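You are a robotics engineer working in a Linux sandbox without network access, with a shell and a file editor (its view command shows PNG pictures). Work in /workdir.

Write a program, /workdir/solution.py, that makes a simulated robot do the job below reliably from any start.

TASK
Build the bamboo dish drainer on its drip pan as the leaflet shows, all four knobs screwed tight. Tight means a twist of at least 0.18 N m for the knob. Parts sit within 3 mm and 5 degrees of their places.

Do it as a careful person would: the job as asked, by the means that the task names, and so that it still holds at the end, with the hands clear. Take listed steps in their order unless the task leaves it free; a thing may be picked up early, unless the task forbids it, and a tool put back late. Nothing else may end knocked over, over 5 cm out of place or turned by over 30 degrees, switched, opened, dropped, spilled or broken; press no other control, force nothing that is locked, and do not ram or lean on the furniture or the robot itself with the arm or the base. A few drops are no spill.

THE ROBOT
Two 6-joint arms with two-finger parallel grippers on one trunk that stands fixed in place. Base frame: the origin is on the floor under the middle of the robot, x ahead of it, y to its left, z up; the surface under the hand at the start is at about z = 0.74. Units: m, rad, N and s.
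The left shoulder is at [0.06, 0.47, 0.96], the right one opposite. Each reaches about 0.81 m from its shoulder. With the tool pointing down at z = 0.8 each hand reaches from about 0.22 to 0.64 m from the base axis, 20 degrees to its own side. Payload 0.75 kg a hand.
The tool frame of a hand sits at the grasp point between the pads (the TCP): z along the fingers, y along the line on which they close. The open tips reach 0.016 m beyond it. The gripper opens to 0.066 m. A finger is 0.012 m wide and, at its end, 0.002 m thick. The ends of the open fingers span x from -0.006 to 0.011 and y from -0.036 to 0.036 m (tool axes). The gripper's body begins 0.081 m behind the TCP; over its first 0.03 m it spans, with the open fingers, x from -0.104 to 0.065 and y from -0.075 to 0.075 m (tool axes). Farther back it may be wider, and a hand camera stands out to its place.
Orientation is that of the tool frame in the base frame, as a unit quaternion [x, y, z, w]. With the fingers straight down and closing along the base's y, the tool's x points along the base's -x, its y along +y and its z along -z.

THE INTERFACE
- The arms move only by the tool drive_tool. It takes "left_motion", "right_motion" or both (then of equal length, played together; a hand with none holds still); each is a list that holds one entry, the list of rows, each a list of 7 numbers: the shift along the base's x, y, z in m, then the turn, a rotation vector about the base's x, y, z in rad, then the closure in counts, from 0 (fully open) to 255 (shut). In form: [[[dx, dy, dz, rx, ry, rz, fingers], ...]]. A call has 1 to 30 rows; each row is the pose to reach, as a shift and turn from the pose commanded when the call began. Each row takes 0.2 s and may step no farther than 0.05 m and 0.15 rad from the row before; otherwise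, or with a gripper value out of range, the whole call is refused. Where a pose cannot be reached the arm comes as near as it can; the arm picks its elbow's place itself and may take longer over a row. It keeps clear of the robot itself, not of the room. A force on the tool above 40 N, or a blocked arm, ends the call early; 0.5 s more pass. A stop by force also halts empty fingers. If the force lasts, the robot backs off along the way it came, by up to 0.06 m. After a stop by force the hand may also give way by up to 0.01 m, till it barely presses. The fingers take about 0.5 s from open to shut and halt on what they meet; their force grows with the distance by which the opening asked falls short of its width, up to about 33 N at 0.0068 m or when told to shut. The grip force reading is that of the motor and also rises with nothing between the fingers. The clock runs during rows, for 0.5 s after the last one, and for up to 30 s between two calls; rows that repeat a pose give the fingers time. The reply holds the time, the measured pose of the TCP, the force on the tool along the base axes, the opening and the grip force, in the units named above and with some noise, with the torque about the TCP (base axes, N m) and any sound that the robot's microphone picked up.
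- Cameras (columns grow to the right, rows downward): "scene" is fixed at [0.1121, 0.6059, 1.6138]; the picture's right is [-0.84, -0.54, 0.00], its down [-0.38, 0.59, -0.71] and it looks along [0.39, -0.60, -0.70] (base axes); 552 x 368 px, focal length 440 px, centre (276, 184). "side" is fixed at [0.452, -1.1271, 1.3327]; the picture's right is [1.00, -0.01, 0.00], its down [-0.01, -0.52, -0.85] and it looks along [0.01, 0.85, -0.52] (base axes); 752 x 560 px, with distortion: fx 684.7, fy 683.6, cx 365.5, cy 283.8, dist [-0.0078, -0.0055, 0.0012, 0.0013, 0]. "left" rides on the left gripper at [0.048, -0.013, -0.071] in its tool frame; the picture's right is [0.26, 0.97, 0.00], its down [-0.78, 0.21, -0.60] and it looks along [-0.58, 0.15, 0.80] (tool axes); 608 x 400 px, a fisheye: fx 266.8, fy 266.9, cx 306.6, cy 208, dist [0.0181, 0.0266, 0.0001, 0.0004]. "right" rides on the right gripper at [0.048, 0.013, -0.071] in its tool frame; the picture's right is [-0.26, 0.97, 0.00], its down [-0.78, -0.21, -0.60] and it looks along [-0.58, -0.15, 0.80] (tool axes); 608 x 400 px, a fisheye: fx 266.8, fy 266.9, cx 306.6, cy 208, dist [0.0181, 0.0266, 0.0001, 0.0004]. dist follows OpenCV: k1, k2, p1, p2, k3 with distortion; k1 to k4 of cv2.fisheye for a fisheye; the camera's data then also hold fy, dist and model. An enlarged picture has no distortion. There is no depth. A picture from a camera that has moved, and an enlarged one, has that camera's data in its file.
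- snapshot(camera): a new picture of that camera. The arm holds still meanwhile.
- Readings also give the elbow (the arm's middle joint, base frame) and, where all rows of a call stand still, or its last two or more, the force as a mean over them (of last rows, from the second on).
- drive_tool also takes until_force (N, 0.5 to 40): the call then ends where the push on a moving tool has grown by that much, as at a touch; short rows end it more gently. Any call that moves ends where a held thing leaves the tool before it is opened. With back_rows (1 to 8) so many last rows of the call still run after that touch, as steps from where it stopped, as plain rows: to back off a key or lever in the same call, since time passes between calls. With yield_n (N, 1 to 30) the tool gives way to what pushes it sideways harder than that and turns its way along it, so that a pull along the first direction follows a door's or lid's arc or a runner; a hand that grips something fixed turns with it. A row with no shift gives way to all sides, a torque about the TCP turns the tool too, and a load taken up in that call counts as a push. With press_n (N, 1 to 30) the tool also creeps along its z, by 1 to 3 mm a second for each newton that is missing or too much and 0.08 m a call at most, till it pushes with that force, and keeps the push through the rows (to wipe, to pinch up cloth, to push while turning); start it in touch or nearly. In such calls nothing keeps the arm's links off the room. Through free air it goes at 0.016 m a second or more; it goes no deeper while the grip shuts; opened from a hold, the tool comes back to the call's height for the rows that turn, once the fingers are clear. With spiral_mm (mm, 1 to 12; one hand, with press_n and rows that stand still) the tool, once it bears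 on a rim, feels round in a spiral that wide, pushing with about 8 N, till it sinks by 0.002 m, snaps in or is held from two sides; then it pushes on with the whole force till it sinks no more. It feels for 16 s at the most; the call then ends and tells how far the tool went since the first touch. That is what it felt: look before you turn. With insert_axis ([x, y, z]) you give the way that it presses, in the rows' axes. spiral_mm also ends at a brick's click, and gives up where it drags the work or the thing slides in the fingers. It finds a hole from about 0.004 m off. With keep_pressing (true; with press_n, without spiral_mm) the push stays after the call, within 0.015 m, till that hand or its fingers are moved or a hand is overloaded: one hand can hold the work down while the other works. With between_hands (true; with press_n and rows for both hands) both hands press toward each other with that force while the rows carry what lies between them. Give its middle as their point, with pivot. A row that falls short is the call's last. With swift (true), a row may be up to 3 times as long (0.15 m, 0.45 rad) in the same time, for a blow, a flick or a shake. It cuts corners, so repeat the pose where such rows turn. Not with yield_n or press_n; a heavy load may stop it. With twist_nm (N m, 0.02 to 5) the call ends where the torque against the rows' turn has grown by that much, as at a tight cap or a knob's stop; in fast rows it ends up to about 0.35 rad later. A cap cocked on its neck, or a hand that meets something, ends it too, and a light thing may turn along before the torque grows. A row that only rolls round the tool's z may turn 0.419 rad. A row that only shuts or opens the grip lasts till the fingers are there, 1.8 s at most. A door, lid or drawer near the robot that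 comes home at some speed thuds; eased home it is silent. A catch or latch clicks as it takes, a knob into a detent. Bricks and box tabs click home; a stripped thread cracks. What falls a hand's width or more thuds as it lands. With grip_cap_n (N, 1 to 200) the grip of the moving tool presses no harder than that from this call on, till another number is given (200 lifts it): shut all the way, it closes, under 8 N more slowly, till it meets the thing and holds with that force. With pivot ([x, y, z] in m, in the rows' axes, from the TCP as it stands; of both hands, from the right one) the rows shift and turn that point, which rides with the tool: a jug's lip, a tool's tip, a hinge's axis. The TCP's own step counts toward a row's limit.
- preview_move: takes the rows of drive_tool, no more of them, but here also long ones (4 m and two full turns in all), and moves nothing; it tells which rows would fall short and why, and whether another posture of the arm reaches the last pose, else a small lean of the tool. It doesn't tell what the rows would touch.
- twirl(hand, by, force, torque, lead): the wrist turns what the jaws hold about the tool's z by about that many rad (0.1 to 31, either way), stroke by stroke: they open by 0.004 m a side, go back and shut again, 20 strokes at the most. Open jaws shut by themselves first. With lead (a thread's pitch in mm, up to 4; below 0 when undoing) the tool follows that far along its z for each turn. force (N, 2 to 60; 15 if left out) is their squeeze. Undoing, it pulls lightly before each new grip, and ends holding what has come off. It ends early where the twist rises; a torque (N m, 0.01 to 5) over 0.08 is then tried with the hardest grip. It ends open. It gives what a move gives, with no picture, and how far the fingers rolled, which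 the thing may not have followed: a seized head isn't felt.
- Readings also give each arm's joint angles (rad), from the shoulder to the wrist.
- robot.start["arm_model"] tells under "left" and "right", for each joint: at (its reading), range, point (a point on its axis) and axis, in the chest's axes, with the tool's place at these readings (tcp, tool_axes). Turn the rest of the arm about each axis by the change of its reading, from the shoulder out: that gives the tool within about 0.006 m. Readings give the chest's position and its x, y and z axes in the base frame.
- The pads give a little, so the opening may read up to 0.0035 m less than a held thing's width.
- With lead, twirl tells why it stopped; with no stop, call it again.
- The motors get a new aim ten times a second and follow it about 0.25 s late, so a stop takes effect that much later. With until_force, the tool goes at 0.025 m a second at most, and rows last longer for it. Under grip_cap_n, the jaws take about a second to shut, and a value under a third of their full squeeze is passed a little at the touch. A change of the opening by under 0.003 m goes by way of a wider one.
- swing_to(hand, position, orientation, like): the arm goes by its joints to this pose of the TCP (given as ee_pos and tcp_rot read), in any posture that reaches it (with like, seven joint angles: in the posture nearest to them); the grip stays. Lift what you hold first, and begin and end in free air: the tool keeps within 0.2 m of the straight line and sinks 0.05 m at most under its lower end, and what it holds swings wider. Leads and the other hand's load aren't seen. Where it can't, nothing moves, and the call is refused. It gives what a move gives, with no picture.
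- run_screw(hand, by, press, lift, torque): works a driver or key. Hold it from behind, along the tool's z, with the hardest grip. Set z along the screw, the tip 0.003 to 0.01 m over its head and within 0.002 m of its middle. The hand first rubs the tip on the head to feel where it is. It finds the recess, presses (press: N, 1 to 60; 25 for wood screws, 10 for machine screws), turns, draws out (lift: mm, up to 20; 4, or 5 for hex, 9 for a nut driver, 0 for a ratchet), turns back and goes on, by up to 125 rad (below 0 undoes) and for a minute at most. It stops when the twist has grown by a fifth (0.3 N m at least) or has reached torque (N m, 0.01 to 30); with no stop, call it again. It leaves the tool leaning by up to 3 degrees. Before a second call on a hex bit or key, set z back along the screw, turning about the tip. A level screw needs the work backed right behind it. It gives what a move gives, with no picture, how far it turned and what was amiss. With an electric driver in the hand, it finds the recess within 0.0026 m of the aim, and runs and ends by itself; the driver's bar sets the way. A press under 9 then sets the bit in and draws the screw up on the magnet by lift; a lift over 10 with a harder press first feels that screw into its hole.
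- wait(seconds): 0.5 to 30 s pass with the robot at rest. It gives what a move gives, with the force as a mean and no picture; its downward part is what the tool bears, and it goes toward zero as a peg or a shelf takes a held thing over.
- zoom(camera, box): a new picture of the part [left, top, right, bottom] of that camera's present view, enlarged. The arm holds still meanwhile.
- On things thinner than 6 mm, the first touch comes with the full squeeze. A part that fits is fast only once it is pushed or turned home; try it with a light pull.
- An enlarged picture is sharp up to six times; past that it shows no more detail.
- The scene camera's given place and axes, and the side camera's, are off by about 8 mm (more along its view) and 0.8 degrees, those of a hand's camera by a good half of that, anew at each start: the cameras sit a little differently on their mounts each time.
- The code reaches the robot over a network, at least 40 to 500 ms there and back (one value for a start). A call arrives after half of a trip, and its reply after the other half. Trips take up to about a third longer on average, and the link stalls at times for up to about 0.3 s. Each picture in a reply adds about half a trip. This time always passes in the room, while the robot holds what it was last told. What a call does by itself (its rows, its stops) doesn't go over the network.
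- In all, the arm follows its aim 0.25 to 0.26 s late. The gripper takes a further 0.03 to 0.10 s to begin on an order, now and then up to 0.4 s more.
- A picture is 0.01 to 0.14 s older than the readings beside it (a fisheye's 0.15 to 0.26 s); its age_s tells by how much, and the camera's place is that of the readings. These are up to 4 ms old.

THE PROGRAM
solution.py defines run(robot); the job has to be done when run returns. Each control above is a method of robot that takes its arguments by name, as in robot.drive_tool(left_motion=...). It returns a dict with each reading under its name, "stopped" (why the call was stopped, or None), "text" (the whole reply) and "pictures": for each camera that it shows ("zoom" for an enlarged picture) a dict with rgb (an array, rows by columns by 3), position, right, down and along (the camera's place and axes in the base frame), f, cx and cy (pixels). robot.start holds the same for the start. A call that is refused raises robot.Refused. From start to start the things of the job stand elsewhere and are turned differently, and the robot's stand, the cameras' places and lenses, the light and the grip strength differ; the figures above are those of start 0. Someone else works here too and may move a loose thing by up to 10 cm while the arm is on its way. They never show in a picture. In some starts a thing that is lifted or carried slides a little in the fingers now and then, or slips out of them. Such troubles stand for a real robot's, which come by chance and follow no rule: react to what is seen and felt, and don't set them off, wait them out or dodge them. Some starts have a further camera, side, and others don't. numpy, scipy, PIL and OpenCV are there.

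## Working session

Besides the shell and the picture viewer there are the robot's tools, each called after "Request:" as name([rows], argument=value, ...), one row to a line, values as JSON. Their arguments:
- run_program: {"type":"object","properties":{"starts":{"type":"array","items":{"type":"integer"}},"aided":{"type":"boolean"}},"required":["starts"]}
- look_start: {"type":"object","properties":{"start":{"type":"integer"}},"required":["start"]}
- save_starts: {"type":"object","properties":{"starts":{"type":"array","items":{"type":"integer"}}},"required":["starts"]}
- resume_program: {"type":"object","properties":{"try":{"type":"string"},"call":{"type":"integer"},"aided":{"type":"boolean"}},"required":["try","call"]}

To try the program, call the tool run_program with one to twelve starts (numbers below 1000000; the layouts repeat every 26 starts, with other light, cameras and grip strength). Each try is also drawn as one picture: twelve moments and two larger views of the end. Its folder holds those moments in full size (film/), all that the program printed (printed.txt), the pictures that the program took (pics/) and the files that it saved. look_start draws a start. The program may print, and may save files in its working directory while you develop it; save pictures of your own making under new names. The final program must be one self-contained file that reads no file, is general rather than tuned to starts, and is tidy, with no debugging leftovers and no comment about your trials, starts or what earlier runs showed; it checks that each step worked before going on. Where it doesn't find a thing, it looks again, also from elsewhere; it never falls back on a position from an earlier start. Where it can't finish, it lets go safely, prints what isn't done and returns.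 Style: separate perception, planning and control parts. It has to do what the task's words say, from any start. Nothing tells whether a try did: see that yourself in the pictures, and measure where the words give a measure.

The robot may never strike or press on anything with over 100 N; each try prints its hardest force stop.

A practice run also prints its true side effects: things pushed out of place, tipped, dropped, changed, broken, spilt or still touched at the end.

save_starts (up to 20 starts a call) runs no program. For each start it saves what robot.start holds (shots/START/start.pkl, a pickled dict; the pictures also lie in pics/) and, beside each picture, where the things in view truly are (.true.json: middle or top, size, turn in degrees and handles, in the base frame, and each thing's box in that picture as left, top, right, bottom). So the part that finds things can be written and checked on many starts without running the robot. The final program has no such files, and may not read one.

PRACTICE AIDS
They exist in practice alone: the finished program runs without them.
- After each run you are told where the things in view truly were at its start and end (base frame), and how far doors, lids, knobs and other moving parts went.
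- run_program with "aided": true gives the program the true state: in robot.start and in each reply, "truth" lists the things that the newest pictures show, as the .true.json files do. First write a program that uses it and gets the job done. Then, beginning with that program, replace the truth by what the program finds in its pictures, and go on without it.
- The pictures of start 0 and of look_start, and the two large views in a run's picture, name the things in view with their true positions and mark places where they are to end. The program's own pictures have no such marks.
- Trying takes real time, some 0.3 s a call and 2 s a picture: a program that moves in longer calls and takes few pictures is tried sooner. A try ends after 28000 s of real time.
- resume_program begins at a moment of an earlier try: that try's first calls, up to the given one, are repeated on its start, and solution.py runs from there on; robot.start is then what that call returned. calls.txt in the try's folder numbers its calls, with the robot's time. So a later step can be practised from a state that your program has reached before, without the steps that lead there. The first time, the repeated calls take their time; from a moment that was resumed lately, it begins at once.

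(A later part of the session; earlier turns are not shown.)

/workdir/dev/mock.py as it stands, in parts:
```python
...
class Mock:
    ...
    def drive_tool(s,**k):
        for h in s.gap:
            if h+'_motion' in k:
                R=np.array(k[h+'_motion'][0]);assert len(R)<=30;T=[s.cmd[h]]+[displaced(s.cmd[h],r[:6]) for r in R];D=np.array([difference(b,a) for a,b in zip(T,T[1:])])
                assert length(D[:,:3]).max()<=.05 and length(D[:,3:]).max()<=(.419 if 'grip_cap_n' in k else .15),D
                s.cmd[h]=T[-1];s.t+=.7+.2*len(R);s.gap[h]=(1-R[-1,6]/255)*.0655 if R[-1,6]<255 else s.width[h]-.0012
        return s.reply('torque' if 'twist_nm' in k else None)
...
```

```bash
cd /workdir && ls runs | tail -16; ls runs/037*; cat runs/037*/printed.txt | cut -c1-150 | head -60; sed -n 795,806p runs/036_start181/calls.txt; grep -h "grasp_force" -r dev/*.py | head
```

```text
033_start145
034_start136
035_start136
036_start157
036_start159
036_start160
036_start162
036_start165
036_start168
036_start169
036_start173
036_start176
036_start178
036_start179
036_start181
037_start181
calls.txt
film
film.png
pics
printed.txt
solution.py
start q -2.384 twist 0.183 [-2.1, -2.3, 0.4] 0.0261 19.4 [0.2589, -0.1439, 0.8684] 
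roll 0.00/1 q -2.381 twist 0.154 [-2.3, -1.9, 1.2] 0.0261 19.7 [0.259, -0.1437, 0.8685] 
roll 0.10/2 q -2.283 twist 0.242 [-3.0, -2.2, 0.3] 0.0264 19.8 [0.2581, -0.1432, 0.8688] 
roll 0.10/2 q -2.175 twist 0.173 [-1.6, -3.0, 0.0] 0.0267 19.8 [0.2582, -0.1431, 0.8689] 
roll 0.40/4 q -1.747 twist 0.068 [-0.6, 2.2, -0.3] 0.0261 19.9 [0.2573, -0.142, 0.8689] 
roll 0.00/1 q -1.742 twist 0.061 [-1.6, -0.7, 0.9] 0.0261 20.2 [0.2575, -0.142, 0.869] 
roll -0.03/1 q -1.744 twist -0.147 [-2.0, -1.0, -0.1] 0.0261 19.9 [0.2577, -0.142, 0.869] 
roll -0.03/1 q -1.768 twist -0.212 [-1.2, -0.9, 0.6] 0.0261 19.6 [0.2587, -0.1427, 0.869] 
roll -0.03/1 q -1.798 twist -0.203 [-1.4, 0.1, 0.1] 0.0261 20.4 [0.2588, -0.1429, 0.8691] 
roll -0.03/1 q -1.831 twist -0.222 [-3.1, -1.4, 0.7] 0.0261 19.8 [0.2589, -0.1431, 0.8691] 
roll -0.03/1 q -1.864 twist -0.164 [-1.6, -2.5, -0.1] 0.0261 19.5 [0.259, -0.1431, 0.8692] 
roll -0.03/1 q -1.899 twist -0.153 [-3.1, -2.1, 0.6] 0.0261 20.2 [0.2591, -0.1431, 0.8692] 
roll -0.03/1 q -1.925 twist -0.238 [-0.5, -0.3, -0.5] 0.0261 20.2 [0.2595, -0.1432, 0.8693] 
roll -0.03/1 q -1.960 twist -0.205 [-1.2, 0.4, 0.4] 0.0261 19.7 [0.2595, -0.1433, 0.8692] 
roll -0.03/1 q -1.993 twist -0.124 [-2.8, -2.7, 0.3] 0.0261 19.9 [0.2595, -0.1434, 0.8691] 
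roll -0.03/1 q -2.019 twist -0.145 [-3.2, -0.9, 1.5] 0.0261 20.0 [0.2595, -0.1434, 0.8691] 
roll -0.03/1 q -2.058 twist -0.118 [-0.2, -0.3, 3.0] 0.0261 19.9 [0.2596, -0.1435, 0.8691] 
roll -0.03/1 q -2.084 twist -0.155 [-1.5, -1.0, 3.2] 0.0261 20.1 [0.2596, -0.1435, 0.8691] 
roll -0.03/1 q -2.119 twist -0.143 [-0.9, -1.5, 5.0] 0.0261 19.7 [0.2597, -0.1436, 0.8691] 
roll -0.03/1 q -2.161 twist -0.036 [-2.3, -1.8, 4.5] 0.0261 20.6 [0.2598, -0.1437, 0.8691] 
roll -0.10/1 q -2.255 twist -0.100 [-2.4, -3.2, 4.2] 0.0261 19.7 [0.26, -0.1438, 0.869] 
roll -0.10/1 q -2.372 twist -0.008 [-0.8, -1.3, 2.9] 0.0261 20.1 [0.2603, -0.1442, 0.869] 
roll -0.10/1 q -2.477 twist -0.021 [-0.4, -1.0, 2.6] 0.0261 20.0 [0.2609, -0.1444, 0.8692] 
roll -0.10/1 q -2.576 twist -0.039 [-0.7, -1.7, 1.8] 0.0261 20.1 [0.2612, -0.1446, 0.8692] 
roll 0.05/1 q -2.539 twist 0.056 [-0.1, -0.7, 2.7] 0.0261 20.1 [0.2612, -0.1444, 0.8692] 
roll 0.05/1 q -2.496 twist 0.041 [-1.6, -3.0, 0.4] 0.0261 20.0 [0.2611, -0.1443, 0.8692] 
roll 0.05/1 q -2.436 twist 0.010 [-3.2, -2.7, -0.1] 0.0261 19.5 [0.2609, -0.144, 0.8692] 
roll 0.05/1 q -2.391 twist 0.040 [-1.4, -2.0, 0.0] 0.0261 19.8 [0.2603, -0.1439, 0.869] 
roll 0.05/1 q -2.337 twist -0.012 [-1.6, -3.3, 0.6] 0.0261 20.2 [0.2602, -0.1438, 0.869] 
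roll 0.05/1 q -2.283 twist 0.022 [-1.5, -2.1, -0.1] 0.0261 19.6 [0.2601, -0.1436, 0.869] 
roll 0.05/1 q -2.234 twist 0.069 [-1.9, -0.6, 0.3] 0.0261 20.0 [0.2601, -0.1435, 0.8691] 
roll 0.05/1 q -2.185 twist 0.046 [0.4, 0.6, -0.1] 0.0261 19.9 [0.2602, -0.1436, 0.869] 
roll 0.05/1 q -2.126 twist 0.037 [-0.9, 1.1, 0.2] 0.0261 20.0 [0.2601, -0.1435, 0.869] 
roll 0.05/1 q -2.089 twist 0.109 [-1.3, -0.4, -1.2] 0.0261 19.8 [0.2599, -0.1432, 0.869] 
roll 0.05/1 q -2.030 twist 0.094 [-1.4, -2.0, -0.8] 0.0261 19.9 [0.2599, -0.1431, 0.869] 
roll 0.05/1 q -1.981 twist 0.061 [-2.0, -1.7, 0.1] 0.0261 19.9 [0.2598, -0.1429, 0.869] 
roll 0.05/1 q -1.936 twist 0.167 [-0.7, -0.6, -0.6] 0.0261 20.2 [0.2593, -0.1425, 0.8689] 
roll 0.05/1 q -1.883 twist 0.136 [-1.8, -1.5, -0.1] 0.0261 20.8 [0.2594, -0.1424, 0.8689] 
roll 0.05/1 q -1.833 twist 0.197 [-0.6, 0.4, 0.1] 0.0261 20.4 [0.2593, -0.1422, 0.8689] 
roll 0.05/1 q -1.782 twist 0.207 [0.1, 1.2, -0.1] 0.0261 19.8 [0.2591, -0.1422, 0.8689] 
roll 0.05/1 q -1.740 twist 0.236 [-0.4, -0.8, -0.4] 0.0261 20.5 [0.259, -0.1422, 0.8689] 
roll 0.05/1 q -1.689 twist 0.236 [-0.8, -1.4, -0.7] 0.0261 19.9 [0.2589, -0.1422, 0.8692] 
795 1478.2 s drive_tool
796 1486.2 s drive_tool
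797 1488.0 s drive_tool
798 1488.3 s zoom
799 1489.7 s drive_tool
800 1490.7 s drive_tool
801 1491.7 s drive_tool
802 1499.7 s drive_tool
803 1501.5 s drive_tool
804 1501.8 s zoom
805 1503.2 s drive_tool
806 1511.2 s drive_tool
        print(s.n,tag,r['time'],r[h+'_ee_pos'],r[h+'_tcp_rot'],r[h+'_force'],r[h+'_torque'],r[h+'_finger_gap'],r[h+'_grasp_force'],r['stopped'],ex)
    arm.glide(shift(.012*Z)@tool());arm.settle(tool());arm.grip(0);print('gap',L.gap,H.reply[arm.name+'_grasp_force'])
```

```bash
cd /workdir; cat dev/script_plain.py; ls dev
```

```text
import sys; sys.path.insert(0,'/workdir/dev')
from harness import *
def run(robot):
    go(begin(robot),9)
__pycache__
ba1.py
ba2.py
base.py
c1.py
c2.py
c3.py
c4.py
c5.py
cal
chroma.py
col1.py
d1.py
d2.py
d3.py
d4.py
dims.pkl
drift.py
e1.py
ed.py
exp.py
fing.py
h1.py
h2.py
hand1.py
harness.py
kin1.py
kin2.py
kin3.py
lib.py
m2.py
m3.py
maps
mk.sh
mock.out
mock.py
p0.py
p1.py
p2.py
p3.py
p4.py
p5.py
p6.py
plot.py
r1.py
r2.py
r3.py
r4.py
r5.py
s1.py
s2.py
s3.py
script_plain.py
sift1.py
sim.py
solution_036.py
t1.py
t2.py
t3.py
t4.py
times.txt
tools.py
vis.py
w1.py
y1.py
```

```bash
cd /workdir && cat > solution.py <<'EOF'
import numpy as np
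from scipy.spatial.transform import Rotation
def run(robot):
    r=robot.start
    h=min(('left','right'),key=lambda h:r[h+'_ee_pos'][2])
    ax=Rotation.from_quat(r[h+'_tcp_rot']).as_matrix()[:,2]
    def show(t,r): print(t,'q %.3f twist %.3f'%(r[h+'_joint angles'][-1],-ax@r[h+'_torque']),r[h+'_force'],r[h+'_finger_gap'],r[h+'_grasp_force'],r[h+'_ee_pos'],(r['stopped'] or '')[:60] if t!='start' else '')
    def roll(a,n=1,still=2,c=255,quiet=False,**k):
        rows=[[0,0,0,*(ax*a*min(i+1,n)/n),c] for i in range(n+still)]
        r=robot.drive_tool(**{h+'_motion':[rows]},**k)
        if not quiet: show('roll %.2f/%d'%(a,n),r)
        return r
    def mean(n=8):
        t=[-ax@roll(0,1,0,quiet=True)[h+'_torque'] for i in range(n)]
        print('   mean %.3f sd %.3f'%(np.mean(t),np.std(t)))
    r=roll(0,1,10);print([k for k in r if h in k or 'mean' in k]);print(r['text'][:1500])
    roll(0,1,2,c=100);roll(0,1,4,grip_cap_n=200);mean()
    r=robot.twirl(hand=h,by=2.0,force=60,torque=0.3);show('twirl',r);print(r['text'][:1500])
    roll(0,1,4);mean()
    for k in range(3): roll(-.04,2);mean()
    for k in range(7): roll(-.1,4);mean()
    for k in range(14): roll(.1,4);mean()
EOF
```

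```text
(no output)
```

Request:
resume_program(try="036_start181", call=802, aided=true)

```text
start 181: the program ran to its end; ended at 1727 s after 237 calls; force stops 0; side effects: dishrack knob3 is still touched; picture: runs/038_start181/film.png
truly, at the start (base frame, m): drip pan middle [0.534, -0.255, 0.753], turned -85.0 degrees; end frame middle [0.534, -0.487, 0.75], turned -95.0 degrees; end frame middle [0.584, -0.672, 0.75], turned -97.0 degrees; slat middle [0.517, -0.078, 0.748], turned 2.0 degrees; slat middle [0.515, -0.028, 0.748], turned 4.0 degrees; slat middle [0.441, 0.024, 0.748], turned -1.0 degrees; slat middle [0.501, 0.059, 0.748], turned 1.0 degrees; slat middle [0.502, 0.092, 0.748], turned 0.0 degrees; four-peg rail middle [0.509, 0.138, 0.747], turned 1.0 degrees; long peg middle [0.369, -0.474, 0.803], turned -86.0 degrees; long peg middle [0.372, -0.516, 0.803], turned -86.0 degrees; long peg middle [0.375, -0.558, 0.803], turned -86.0 degrees; long peg middle [0.378, -0.6, 0.803], turned -86.0 degrees; three-peg rail middle [0.344, -0.293, 0.747], turned 78.0 degrees; short peg middle [0.329, -0.498, 0.786], turned -86.0 degrees; short peg middle [0.332, -0.54, 0.786], turned -86.0 degrees
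truly, at the end (base frame, m): drip pan middle [0.357, -0.019, 0.753], turned -92.0 degrees; end frame middle [0.361, 0.097, 0.8], turned 88.0 degrees; end frame middle [0.355, -0.133, 0.8], turned 88.0 degrees; slat middle [0.418, -0.019, 0.793], turned 88.0 degrees; slat middle [0.298, -0.016, 0.793], turned -92.0 degrees; slat middle [0.328, -0.017, 0.793], turned -92.0 degrees; slat middle [0.388, -0.019, 0.793], turned -91.0 degrees; slat middle [0.358, -0.018, 0.793], turned -92.0 degrees; four-peg rail middle [0.443, -0.02, 0.839], turned -92.0 degrees; long peg middle [0.369, -0.474, 0.803], turned -86.0 degrees; long peg middle [0.372, -0.516, 0.803], turned -86.0 degrees; long peg middle [0.375, -0.558, 0.803], turned -86.0 degrees; long peg middle [0.378, -0.6, 0.803], turned -86.0 degrees; three-peg rail middle [0.273, -0.015, 0.839], turned 89.0 degrees; short peg middle [0.329, -0.498, 0.786], turned -86.0 degrees; short peg middle [0.332, -0.54, 0.786], turned -86.0 degrees
0.6] 0.0148 19.5 [0.2636, -0.1441, 0.8695] 
   mean 0.016 sd 0.042
roll -0.04/2 q -0.490 twist 0.074 [0.0, -2.5, 1.0] 0.0116 20.0 [0.2648, -0.1448, 0.8695] 
   mean -0.003 sd 0.016
roll -0.10/4 q -0.586 twist -0.019 [-1.6, -0.9, -0.6] 0.0 11.8 [0.2649, -0.1454, 0.8692] 
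   mean -0.031 sd 0.018
roll -0.10/4 q -0.693 twist 0.012 [0.0, 0.9, 0.1] 0.0 12.0 [0.2651, -0.145, 0.8695] 
   mean 0.010 sd 0.010
roll -0.10/4 q -0.796 twist -0.007 [0.0, 0.7, 0.8] 0.0 11.9 [0.2651, -0.1452, 0.8694] 
   mean 0.013 sd 0.016
roll -0.10/4 q -0.894 twist -0.004 [0.4, -0.4, 1.4] 0.0 12.0 [0.2652, -0.1453, 0.8694] 
   mean 0.020 sd 0.018
roll -0.10/4 q -0.986 twist -0.058 [-0.5, -0.6, 0.0] 0.0 11.9 [0.2653, -0.1455, 0.8697] 
   mean -0.027 sd 0.027
roll -0.10/4 q -1.101 twist 0.060 [2.2, 2.2, 1.1] 0.0 11.2 [0.2653, -0.1456, 0.8697] 
   mean 0.010 sd 0.016
roll -0.10/4 q -1.201 twist 0.002 [0.8, -0.5, 0.9] 0.0 12.5 [0.2649, -0.1457, 0.8695] 
   mean 0.004 sd 0.016
roll 0.10/4 q -1.107 twist 0.039 [-0.1, -0.1, 0.1] 0.0 11.9 [0.2636, -0.1462, 0.8696] 
   mean 0.032 sd 0.009
roll 0.10/4 q -0.998 twist -0.032 [-1.0, -1.1, 0.1] 0.0 12.3 [0.2639, -0.1458, 0.8699] 
   mean -0.015 sd 0.013
roll 0.10/4 q -0.904 twist 0.017 [0.3, 0.4, 0.2] 0.0 11.6 [0.2641, -0.1449, 0.8701] 
   mean 0.004 sd 0.015
roll 0.10/4 q -0.796 twist -0.003 [0.7, 0.5, 0.9] 0.0 11.6 [0.2652, -0.1451, 0.8702] 
   mean -0.009 sd 0.018
roll 0.10/4 q -0.693 twist -0.011 [0.6, 0.2, -0.2] 0.0 11.9 [0.2649, -0.1454, 0.8701] 
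   mean -0.002 sd 0.023
roll 0.10/4 q -0.600 twist 0.034 [1.1, 1.2, 0.1] 0.0 11.9 [0.2644, -0.1452, 0.8698] 
   mean 0.023 sd 0.017
roll 0.10/4 q -0.490 twist 0.028 [-0.1, -2.7, -0.1] 0.0 12.0 [0.2653, -0.1463, 0.8698] 
   mean 0.003 sd 0.012
roll 0.10/4 q -0.391 twist 0.028 [-0.9, -0.3, 0.7] 0.0 12.2 [0.2641, -0.1447, 0.8697] 
   mean 0.033 sd 0.033
roll 0.10/4 q -0.279 twist 0.032 [-0.6, -0.8, 0.0] 0.0 12.0 [0.2644, -0.1447, 0.8698] 
   mean -0.009 sd 0.024
roll 0.10/4 q -0.183 twist 0.013 [-1.4, -1.3, 1.8] 0.0 11.7 [0.2642, -0.1446, 0.8698] 
   mean 0.009 sd 0.026
roll 0.10/4 q -0.080 twist -0.036 [-1.4, -3.2, 1.6] 0.0 12.0 [0.2639, -0.1447, 0.8697] 
   mean -0.005 sd 0.020
roll 0.10/4 q 0.017 twist -0.026 [-1.2, -1.8, 0.9] 0.0 11.4 [0.2636, -0.1447, 0.8697] 
   mean -0.008 sd 0.026
roll 0.10/4 q 0.124 twist -0.027 [-1.6, -1.3, 0.9] 0.0 11.8 [0.263, -0.1449, 0.8698] 
   mean -0.004 sd 0.010
roll 0.10/4 q 0.229 twist -0.001 [-1.6, -1.9, 2.2] 0.0 11.8 [0.2626, -0.1447, 0.8697] 
   mean 0.005 sd 0.018
```

```bash
cd /workdir && head -c 5200 runs/038*/printed.txt | cut -c1-420 | grep -v "^left\|^chest\|elbow\|tcp_rot"
```

```text
roll 0.00/1 q -2.379 twist 0.192 [-2.2, -2.2, -0.5] 0.0261 19.9 [0.2591, -0.1436, 0.8686] 
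time: 1502.5
right_ee_pos: [0.2591, -0.1436, 0.8686]
right_force: [-2.2, -2.2, -0.5]
right_mean force: [-2.17, -2.32, 0.03]
right_torque: [0.07, -0.04, 0.19]
right_finger_gap: 0.0261
right_grasp_force: 19.9
right_joint angles: [1.007, 0.243, 0.0, 1.927, 0.038, 0.951, -2.379]
right joints allow a turn about the tool's z of: [5.411, -0.698]
roll 0.00/1 q -2.356 twist 0.000 [-0.9, -2.5, 0.8] 0.04 0.1 [0.2598, -0.144, 0.8686] 
roll 0.00/1 q -2.360 twist -0.006 [-1.5, -1.6, 0.1] 0.0261 20.0 [0.2598, -0.1437, 0.8687] 
   mean -0.010 sd 0.013
twirl q -0.360 twist 0.036 [-0.3, -0.6, 1.4] 0.0409 0.0 [0.2625, -0.1437, 0.8693] 
time: 1520.5
right_ee_pos: [0.2625, -0.1437, 0.8693]
right_force: [-0.3, -0.6, 1.4]
right_mean force: [-1.23, -1.34, 0.44]
right_torque: [-0.14, 0.06, 0.04]
right_finger_gap: 0.0409
right_grasp_force: 0.0
right_joint angles: [1.002, 0.244, 0.0, 1.922, 0.035, 0.951, -0.36]
fingers rolled: 2.007
strokes: 2
roll 0.00/1 q -0.353 twist -0.085 [-2.4, -3.2, 0.4] 0.0252 19.9 [0.2625, -0.1438, 0.8693] 
   mean -0.080 sd 0.015
roll -0.04/2 q -0.375 twist -0.148 [-3.0, -3.4, 0.8] 0.0249 19.9 [0.2627, -0.144, 0.8694] 
   mean -0.090 sd 0.027
roll -0.04/2 q -0.449 twist -0.014 [-0.4, -0.6, 0.6] 0.0148 19.5 [0.2636, -0.1441, 0.8695] 
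   mean 0.016 sd 0.042
roll -0.04/2 q -0.490 twist 0.074 [0.0, -2.5, 1.0] 0.0116 20.0 [0.2648, -0.1448, 0.8695] 
   mean -0.003 sd 0.016
roll -0.10/4 q -0.586 twist -0.019 [-1.6, -0.9, -0.6] 0.0 11.8 [0.2649, -0.1454, 0.8692] 
   mean -0.031 sd 0.018
roll -0.10/4 q -0.693 twist 0.012 [0.0, 0.9, 0.1] 0.0 12.0 [0.2651, -0.145, 0.8695] 
   mean 0.010 sd 0.010
roll -0.10/4 q -0.796 twist -0.007 [0.0, 0.7, 0.8] 0.0 11.9 [0.2651, -0.1452, 0.8694] 
   mean 0.013 sd 0.016
roll -0.10/4 q -0.894 twist -0.004 [0.4, -0.4, 1.4] 0.0 12.0 [0.2652, -0.1453, 0.8694] 
   mean 0.020 sd 0.018
roll -0.10/4 q -0.986 twist -0.058 [-0.5, -0.6, 0.0] 0.0 11.9 [0.2653, -0.1455, 0.8697] 
   mean -0.027 sd 0.027
roll -0.10/4 q -1.101 twist 0.060 [2.2, 2.2, 1.1] 0.0 11.2 [0.2653, -0.1456, 0.8697] 
   mean 0.010 sd 0.016
roll -0.10/4 q -1.201 twist 0.002 [0.8, -0.5, 0.9] 0.0 12.5 [0.2649, -0.1457, 0.8695] 
   mean 0.004 sd 0.016
roll 0.10/4 q -1.107 twist 0.039 [-0.1, -0.1, 0.1] 0.0 11.9 [0.2636, -0.1462, 0.8696] 
   mean 0.032 sd 0.009
roll 0.10/4 q -0.998 twist -0.032 [-1.0, -1.1, 0.1] 0.0 12.3 [0.2639, -0.1458, 0.8699] 
   mean -0.015 sd 0.013
roll 0.10/4 q -0.904 twist 0.017 [0.3, 0.4, 0.2] 0.0 11.6 [0.2641, -0.1449, 0.8701] 
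   mean 0.004 sd 0.015
roll 0.10/4 q -0.796 twist -0.003 [0.7, 0.5, 0.9] 0.0 11.6 [0.2652, -0.1451, 0.8702] 
   mean -0.009 sd 0.018
roll 0.10/4 q -0.693 twist -0.011 [0.6, 0.2, -0.2] 0.0 11.9 [0.2649, -0.1454, 0.8701] 
   mean -0.002 sd 0.023
roll 0.10/4 q -0.600 twist 0.034 [1.1, 1.2, 0.1] 0.0 11.9 [0.2644, -0.1452, 0.8698] 
   mean 0.023 sd 0.017
roll 0.10/4 q -0.490 twist 0.028 [-0.1, -2.7, -0.1] 0.0 12.0 [0.2653, -0.1463, 0.8698] 
   mean 0.003 sd 0.012
roll 0.10/4 q -0.391 twist 0.028 [-0.9, -0.3, 0.7] 0.0 12.2 [0.2641, -0.1447, 0.8697] 
   mean 0.033 sd 0.033
roll 0.10/4 q -0.279 twist 0.032 [-0.6, -0.8, 0.0] 0.0 12.0 [0.2644, -0.1447, 0.8698] 
   mean -0.009 sd 0.024
roll 0.10/4 q -0.183 twist 0.013 [-1.4, -1.3, 1.8] 0.0 11.7 [0.2642, -0.1446, 0.8698] 
   mean 0.009 sd 0.026
roll 0.10/4 q -0.080 twist -0.036 [-1.4, -3.2, 1.6] 0.0 12.0 [0.2639, -0.1447, 0.8697] 
   mean -0.005 sd 0.020
roll 0.10/4 q 0.017 twist -0.026 [-1.2, -1.8, 0.9] 0.0 11.4 [0.2636, -0.1447, 0.8697] 
   mean -0.008 sd 0.026
roll 0.10/4 q 0.124 twist -0.027 [-1.6, -1.3, 0.9] 0.0 11.8 [0.263, -0.1449, 0.8698] 
   mean -0.004 sd 0.010
roll 0.10/4 q 0.229 twist -0.001 [-1.6, -1.9, 2.2] 0.0 11.8 [0.2626, -0.1447, 0.8697] 
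   mean 0.005 sd 0.018
```

```bash
cd /workdir && grep -n "JOINT_LOW\b.*=\|FINGER_MIDDLE.*=\|FINGER_TIP.*=" src/c_kinematics.py; cat > solution.py <<'EOF'
import numpy as np
from scipy.spatial.transform import Rotation
def run(robot):
    r=robot.start
    h=min(('left','right'),key=lambda h:r[h+'_ee_pos'][2])
    ax=Rotation.from_quat(r[h+'_tcp_rot']).as_matrix()[:,2]
    S={'r':r}
    def roll(a,n=1,still=0,c=255,**k):
        rows=[[0,0,0,*(ax*a*min(i+1,n)/n),c] for i in range(n+still)]
        S['r']=robot.drive_tool(**{h+'_motion':[rows]},**k)
        return S['r']
    tw=lambda r:-ax@r[h+'_torque']
    def regrip(q):
        roll(0,c=100);roll(q-S['r'][h+'_joint angles'][-1],4,c=100);roll(0,1,1)
    def profile(tag,step,n,m=3):
        out=[];gaps=[]
        for k in range(n):
            t=[tw(roll(step,2))]+[tw(roll(0)) for i in range(m-1)]
            out.append(np.mean(t));gaps.append(S['r'][h+'_finger_gap'])
        print(tag,' '.join('%.2f'%x for x in out),'|',' '.join('%d'%round(g*1e4-260) for g in gaps),S['r'][h+'_force'],S['r'][h+'_ee_pos'])
    def measure(tag):
        regrip(-2.35);profile(tag,-.05,13)
    measure('as left ')
    profile('tighten ',.05,22,1)
    measure('one pass')
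    roll(.65,26)
    for k in range(2): regrip(-3.0);roll(.8,2)
    measure('fast x2 ')
    roll(.65,26)
    for k in range(2): regrip(-3.0);roll(.8,1,1,swift=True)
    measure('swift x2')
    roll(.65,26)
    for k in range(2): regrip(-3.0);roll(.54,27)
    measure('slow x2 ')
    robot.snapshot(camera=h)
EOF
```

```text
6:FINGER_TIP, FINGER_MIDDLE, FULL_OPENING = 0.016, 0.0025, 0.066
7:JOINT_LOW = np.array([-2.0, -1.2, 0.5, -1.9, 0.3, -2.9])
```

Request:
resume_program(try="036_start181", call=802, aided=true)

```text
start 181: the program crashed; ended at 1661 s after 162 calls; force stops 0; side effects: none; picture: runs/039_start181/film.png
truly, at the start (base frame, m): drip pan middle [0.534, -0.255, 0.753], turned -85.0 degrees; end frame middle [0.534, -0.487, 0.75], turned -95.0 degrees; end frame middle [0.584, -0.672, 0.75], turned -97.0 degrees; slat middle [0.517, -0.078, 0.748], turned 2.0 degrees; slat middle [0.515, -0.028, 0.748], turned 4.0 degrees; slat middle [0.441, 0.024, 0.748], turned -1.0 degrees; slat middle [0.501, 0.059, 0.748], turned 1.0 degrees; slat middle [0.502, 0.092, 0.748], turned 0.0 degrees; four-peg rail middle [0.509, 0.138, 0.747], turned 1.0 degrees; long peg middle [0.369, -0.474, 0.803], turned -86.0 degrees; long peg middle [0.372, -0.516, 0.803], turned -86.0 degrees; long peg middle [0.375, -0.558, 0.803], turned -86.0 degrees; long peg middle [0.378, -0.6, 0.803], turned -86.0 degrees; three-peg rail middle [0.344, -0.293, 0.747], turned 78.0 degrees; short peg middle [0.329, -0.498, 0.786], turned -86.0 degrees; short peg middle [0.332, -0.54, 0.786], turned -86.0 degrees
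truly, at the end (base frame, m): drip pan middle [0.343, -0.046, 0.753], turned -91.0 degrees; end frame middle [0.345, 0.069, 0.8], turned 89.0 degrees; end frame middle [0.34, -0.161, 0.8], turned 89.0 degrees; slat middle [0.402, -0.047, 0.793], turned 89.0 degrees; slat middle [0.283, -0.046, 0.793], turned -91.0 degrees; slat middle [0.313, -0.046, 0.793], turned -91.0 degrees; slat middle [0.372, -0.047, 0.793], turned -91.0 degrees; slat middle [0.343, -0.046, 0.793], turned -91.0 degrees; four-peg rail middle [0.427, -0.047, 0.839], turned -92.0 degrees; long peg middle [0.369, -0.474, 0.803], turned -86.0 degrees; long peg middle [0.372, -0.516, 0.803], turned -86.0 degrees; long peg middle [0.375, -0.558, 0.803], turned -86.0 degrees; long peg middle [0.378, -0.6, 0.803], turned -86.0 degrees; three-peg rail middle [0.258, -0.044, 0.839], turned 89.0 degrees; short peg middle [0.329, -0.498, 0.786], turned -86.0 degrees; short peg middle [0.332, -0.54, 0.786], turned -86.0 degrees
as left  -0.12 -0.25 -0.24 -0.21 -0.17 -0.13 -0.12 -0.05 -0.08 -0.06 -0.07 -0.09 -0.04 | 1 1 1 1 1 1 1 1 1 1 1 1 1 [-0.2, 0.3, 0.0] [0.2617, -0.1439, 0.8694]
tighten  0.10 0.11 0.08 0.07 0.06 0.16 0.14 0.14 0.08 0.17 0.24 0.26 0.28 0.25 0.29 0.23 0.23 0.23 0.15 0.10 0.07 0.04 | 1 1 1 1 1 1 1 1 1 1 1 1 1 1 4 7 7 10 10 10 10 7 [0.8, 2.4, 0.4] [0.2592, -0.1424, 0.8691]
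one pass -0.23 -0.25 -0.21 -0.18 -0.17 -0.12 -0.12 -0.11 -0.08 -0.04 0.01 -0.07 -0.01 | 1 1 1 1 1 1 1 1 1 1 1 1 1 [-0.7, -0.1, -0.4] [0.2623, -0.1436, 0.8692]
fast x2  0.01 -0.04 -0.01 -0.02 0.00 -0.04 -0.04 -0.03 -0.05 -0.02 -0.05 -0.01 -0.03 | -260 -260 -260 -260 -260 -260 -260 -260 -260 -260 -260 -260 -260 [0.5, 0.5, -0.4] [0.2639, -0.1432, 0.8699]
Traceback (most recent call last):
  File "solution.py", line 30, in run
    for k in range(2): regrip(-3.0);roll(.8,1,1,swift=True)
                                    ~~~~^^^^^^^^^^^^^^^^^^^
  File "solution.py", line 10, in roll
    S['r']=robot.drive_tool(**{h+'_motion':[rows]},**k)
           ~~~~~~~~~~~~~~~~^^^^^^^^^^^^^^^^^^^^^^^^^^^^
Refused: row 1 steps farther than a row can; nothing moved
```

```bash
cd /workdir && cat > solution.py <<'EOF'
def run(robot):
    rows=[[[0,0,0,0,0,0,255]]*4]
    r=robot.drive_tool(left_motion=rows,right_motion=rows)
    print('GRIP',r['left_grasp_force'],r['right_grasp_force'],r['left_finger_gap'])
EOF
cat dev/harness.py | head -150
```

```text
"""Dev harness: tracing, overlay pictures, state pickles for resume_program."""
from tools import *
import traceback
class H: n=0;t=0;last=None;verbose=1;job=None;stop=None;t0=time.time();truth=None;reply=None
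SKIP=('left_','right_','chest','time','left joints','right joints','truth','stops so far')
PATCH=dict(immovable=[],slide=None,subject=None,setback=None,free_slides=0,fumbles=0,inspected_for=LEAFLET[0],flaws=[],most_done=0,idle_moves=0)
class Halt(BaseException): pass
def xy(F): return 'lost' if F is None else '(%.2f,%.2f,%d)'%(F[0,3],F[1,3],np.degrees(heading(F)))
def gd(h): T=h.tool;return h.linkage.name[0].upper()+'%d/%d'%(abs(T[0,3]+.012*T[0,2])*1e3,np.degrees(np.arccos(min(1,-T[2,2]))).round())
def fmt(x):
    if isinstance(x,np.ndarray): return '['+' '.join('%.1f'%v for v in x.ravel())+']'
    return '%.4g'%x if isinstance(x,float) else str(x)
def say(*a): print(f'[{H.n}]',*map(fmt,a),flush=True,file=open('log.txt','a') if '/runs/' in os.getcwd() else sys.stdout)
def trace(tag,*a):
    if tag=='call':
        H.n+=1;c,k,r=a
        if 'time' in r: H.t=r['time'];H.reply=r
        H.truth=r.get('truth');print(H.n,c,H.t,'%.2f %.2f'%(time.time()-H.t0,time.process_time()),file=open('times.txt','a'))
        if c!='zoom' and '/runs/' in os.getcwd():
            s='left' if 'left_motion' in k else 'right';rows=k[s+'_motion'][0];print(H.n,s[0],len(rows),fmt(np.array(rows[-1][:6])*1e3),rows[-1][6],fmt(np.array(r[s+'_ee_pos'])*1e3),r[s+'_force'],r[s+'_torque'],r[s+'_finger_gap'],file=open('moves.txt','a'))
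        ex=[l for l in r['text'].split('\n') if not l.startswith(SKIP)] if c!='zoom' else []
        if ex or r['stopped']: say('CALL',c,r['stopped'],ex)
    elif tag=='prelook':
        if '/runs/' in os.getcwd(): P(open(f'look_{H.n}.pkl','wb')).dump((H.job,H.n,a))
    elif tag=='fit': H.last=a[0]
    elif tag=='look': overlay();say('   look',ev(a[0]))
    elif tag=='views':
        if '/runs/' in os.getcwd(): P(open(f'views_{H.n}.pkl','wb')).dump((H.job,H.n,a))
    elif tag=='side': say('    side',a[0],a[0].pose()[2,:3],'%d/%.0f'%(a[1].points,a[1].share*100));H.k=getattr(H,'k',0)+1;overlay('abcd'[H.k%4-1])
    elif tag=='hunt':
        if a[2].share>.45 or H.verbose>1: say('    hunt',a[0],'%.2f %d/%.0f'%(a[1],a[2].points,a[2].share*100),a[0].middle()*1e3,int(np.degrees(heading(a[0].pose()))),a[0].pose()[2,:3])
    elif tag=='before': H.before=a[0].local
    elif tag=='sighted': p=a[0].part;say('   sighted: in hand',difference(inverse(p.local),inverse(H.before))*1e3,'doubt %.2f'%(a[1]*1e3),'off',a[0].offsets()*1e3)
    elif tag=='recapture': say('    recapture',a[0],'%d/%.0f'%(a[2].points,a[2].share*100)) if not a[1].any() or a[2].share>.7 else 0
    elif tag=='alone': say('alone',len(a[0]),float(np.mean(a[0])))
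    elif tag=='calibrated': say('calibrated',float(np.mean([e.share for e in a[0].values()])))
    elif tag=='lead' and H.n>34: say('    lead',a[0],float(a[1]),a[2]*1e3,[round(float(x),2) for x in a[3]])
    elif tag=='short': say('    SHORT',float(a[0])) if a[0]>.5 else 0
    elif tag=='note': say('  ',*a)
    elif tag=='save': save(*a)
    elif tag=='setback':
        say('SETBACK',a[0]);H.limit-=1
        if H.limit<=0: H.stop=lambda *a:True
    elif tag=='op' and a[0]=='screw': say('OP',a[0],a[1],xy(a[1].pose()),a[2].name,'t %d real %d cpu %d'%(H.t,time.time()-H.t0,time.process_time()))
    elif tag=='op':
        x=a[2];say('OP',a[0],a[1],xy(a[1].pose()),gd(x) if a[0]=='pick' else (gd(x.hold),xy(x.sweep[-1])) if a[0]=='slide' else (x.frame is not None and xy(x.frame),x.goal is not None and int(x.goal),x.taker and gd(x.taker)),'t %d real %d cpu %d'%(H.t,time.time()-H.t0,time.process_time()))
    elif tag=='settle' and H.verbose>1: say('    settle',a[1]*1e3)
    elif tag=='follow' and H.verbose>2: say('    follow err',(a[1]-a[0].linkage.joints)*1e3)
lib.TRACE=trace
def overlay(name=''):
    if H.last: montage([draw(o) for o in H.last[:4]],len(H.last[:4]),f'ov_{H.n:04d}{name}.jpg')
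CONST={**{k.name:k for k in LOOSE_KINDS+list(PEGS)},**{f'st{i}':s for i,s in enumerate(LEAFLET)},**{f'seat{i}_{j}':x for i,s in enumerate(LEAFLET) for j,x in enumerate(s)}}
class P(pickle.Pickler):
    def persistent_id(s,o): return 'robot' if o is H.job.hands.rig.robot else next((k for k,v in CONST.items() if v is o),None)
def save(name,extra=None):
    P(open(f'state_{H.n}.pkl','wb')).dump((H.job,H.n,extra));say('SAVED',name)
    if H.stop and H.stop(name,extra): raise Halt()
def load(robot,run,n,kind='state'):
    class U(pickle.Unpickler):
        def persistent_load(s,k): return robot if k=='robot' else CONST[k]
    H.job,H.n,extra=U(open(f'/workdir/runs/{run}/{kind}_{n}.pkl','rb')).load()
    for p in H.job.scene.parts: p.__dict__={**Part(p.kind).__dict__,**p.__dict__}
    for k,v in PATCH.items(): H.job.__dict__.setdefault(k,v)
    H.job.hands.rig.has_moved=True
    if robot:
        for a in H.job.hands.arms: a.take_readings(robot.start)
    return H.job,extra
def ev(e): return ' '.join(f'{p.kind.name.split()[-1][:2]}:{v.points}/{v.share*100:.0f}'+f'e{v.ends*100:.0f}'*bool(v.ends<.5) for p,v in e.items() if v.points>=12)
def mm(v): return (np.array(v)*1e3).round(1)
def go(job,limit=6):
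    H.limit=limit
    try: job.work();job.stand_back();say('END',job.report(),'t %d real %d cpu %d MB %d'%(H.t,time.time()-H.t0,time.process_time(),__import__('resource').getrusage(0).ru_maxrss/1e3))
    except Halt: pass
    except Exception: say(traceback.format_exc()[-900:])
def begin(robot):
    H.job=Job(robot);return H.job
def start_no(): return int(os.getcwd().split('start')[-1])
def inject(job,p,seed=0,most=99):
    """drops the load in some carrying moves"""
    rng=np.random.default_rng(seed);follow=Arm.follow;H.drops=0;seen=set()
    def f(arm,path,pace=1.0):
        part=job.hands.held(arm)
        if part and pace==1.0 and part not in seen and H.drops<most and rng.random()<p:
            seen.add(part);H.drops+=1;follow(arm,path[:1+int(rng.random()**2*len(path))]);say('INJECTED drop',part,part.middle()*1e3);arm.grip(.05);raise Setback('dropped')
        follow(arm,path,pace)
    Arm.follow=f
def views_at(job,run,ns,arms=None):
    V=[];d=f'/workdir/runs/{run}/'
    zs=[int(l.split()[0]) for l in open(d+'calls.txt') if 'zoom' in l];fs=sorted(glob.glob(d+'pics/*_zoom.png'),key=lambda f:int(os.path.basename(f).split('_')[0]))
    for arm,n in zip(arms or job.hands.arms,ns):
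        f=fs[zs.index(n)-len(zs)][:-3]
        p=json.load(open(f+'json'));p['rgb']=np.array(Image.open(f+'png').convert('RGB'))
        v=View(p,arm.linkage,job.scene.other(arm.linkage));v.balance(job.hands.table_rgb[arm]);V.append(v)
    return V
```

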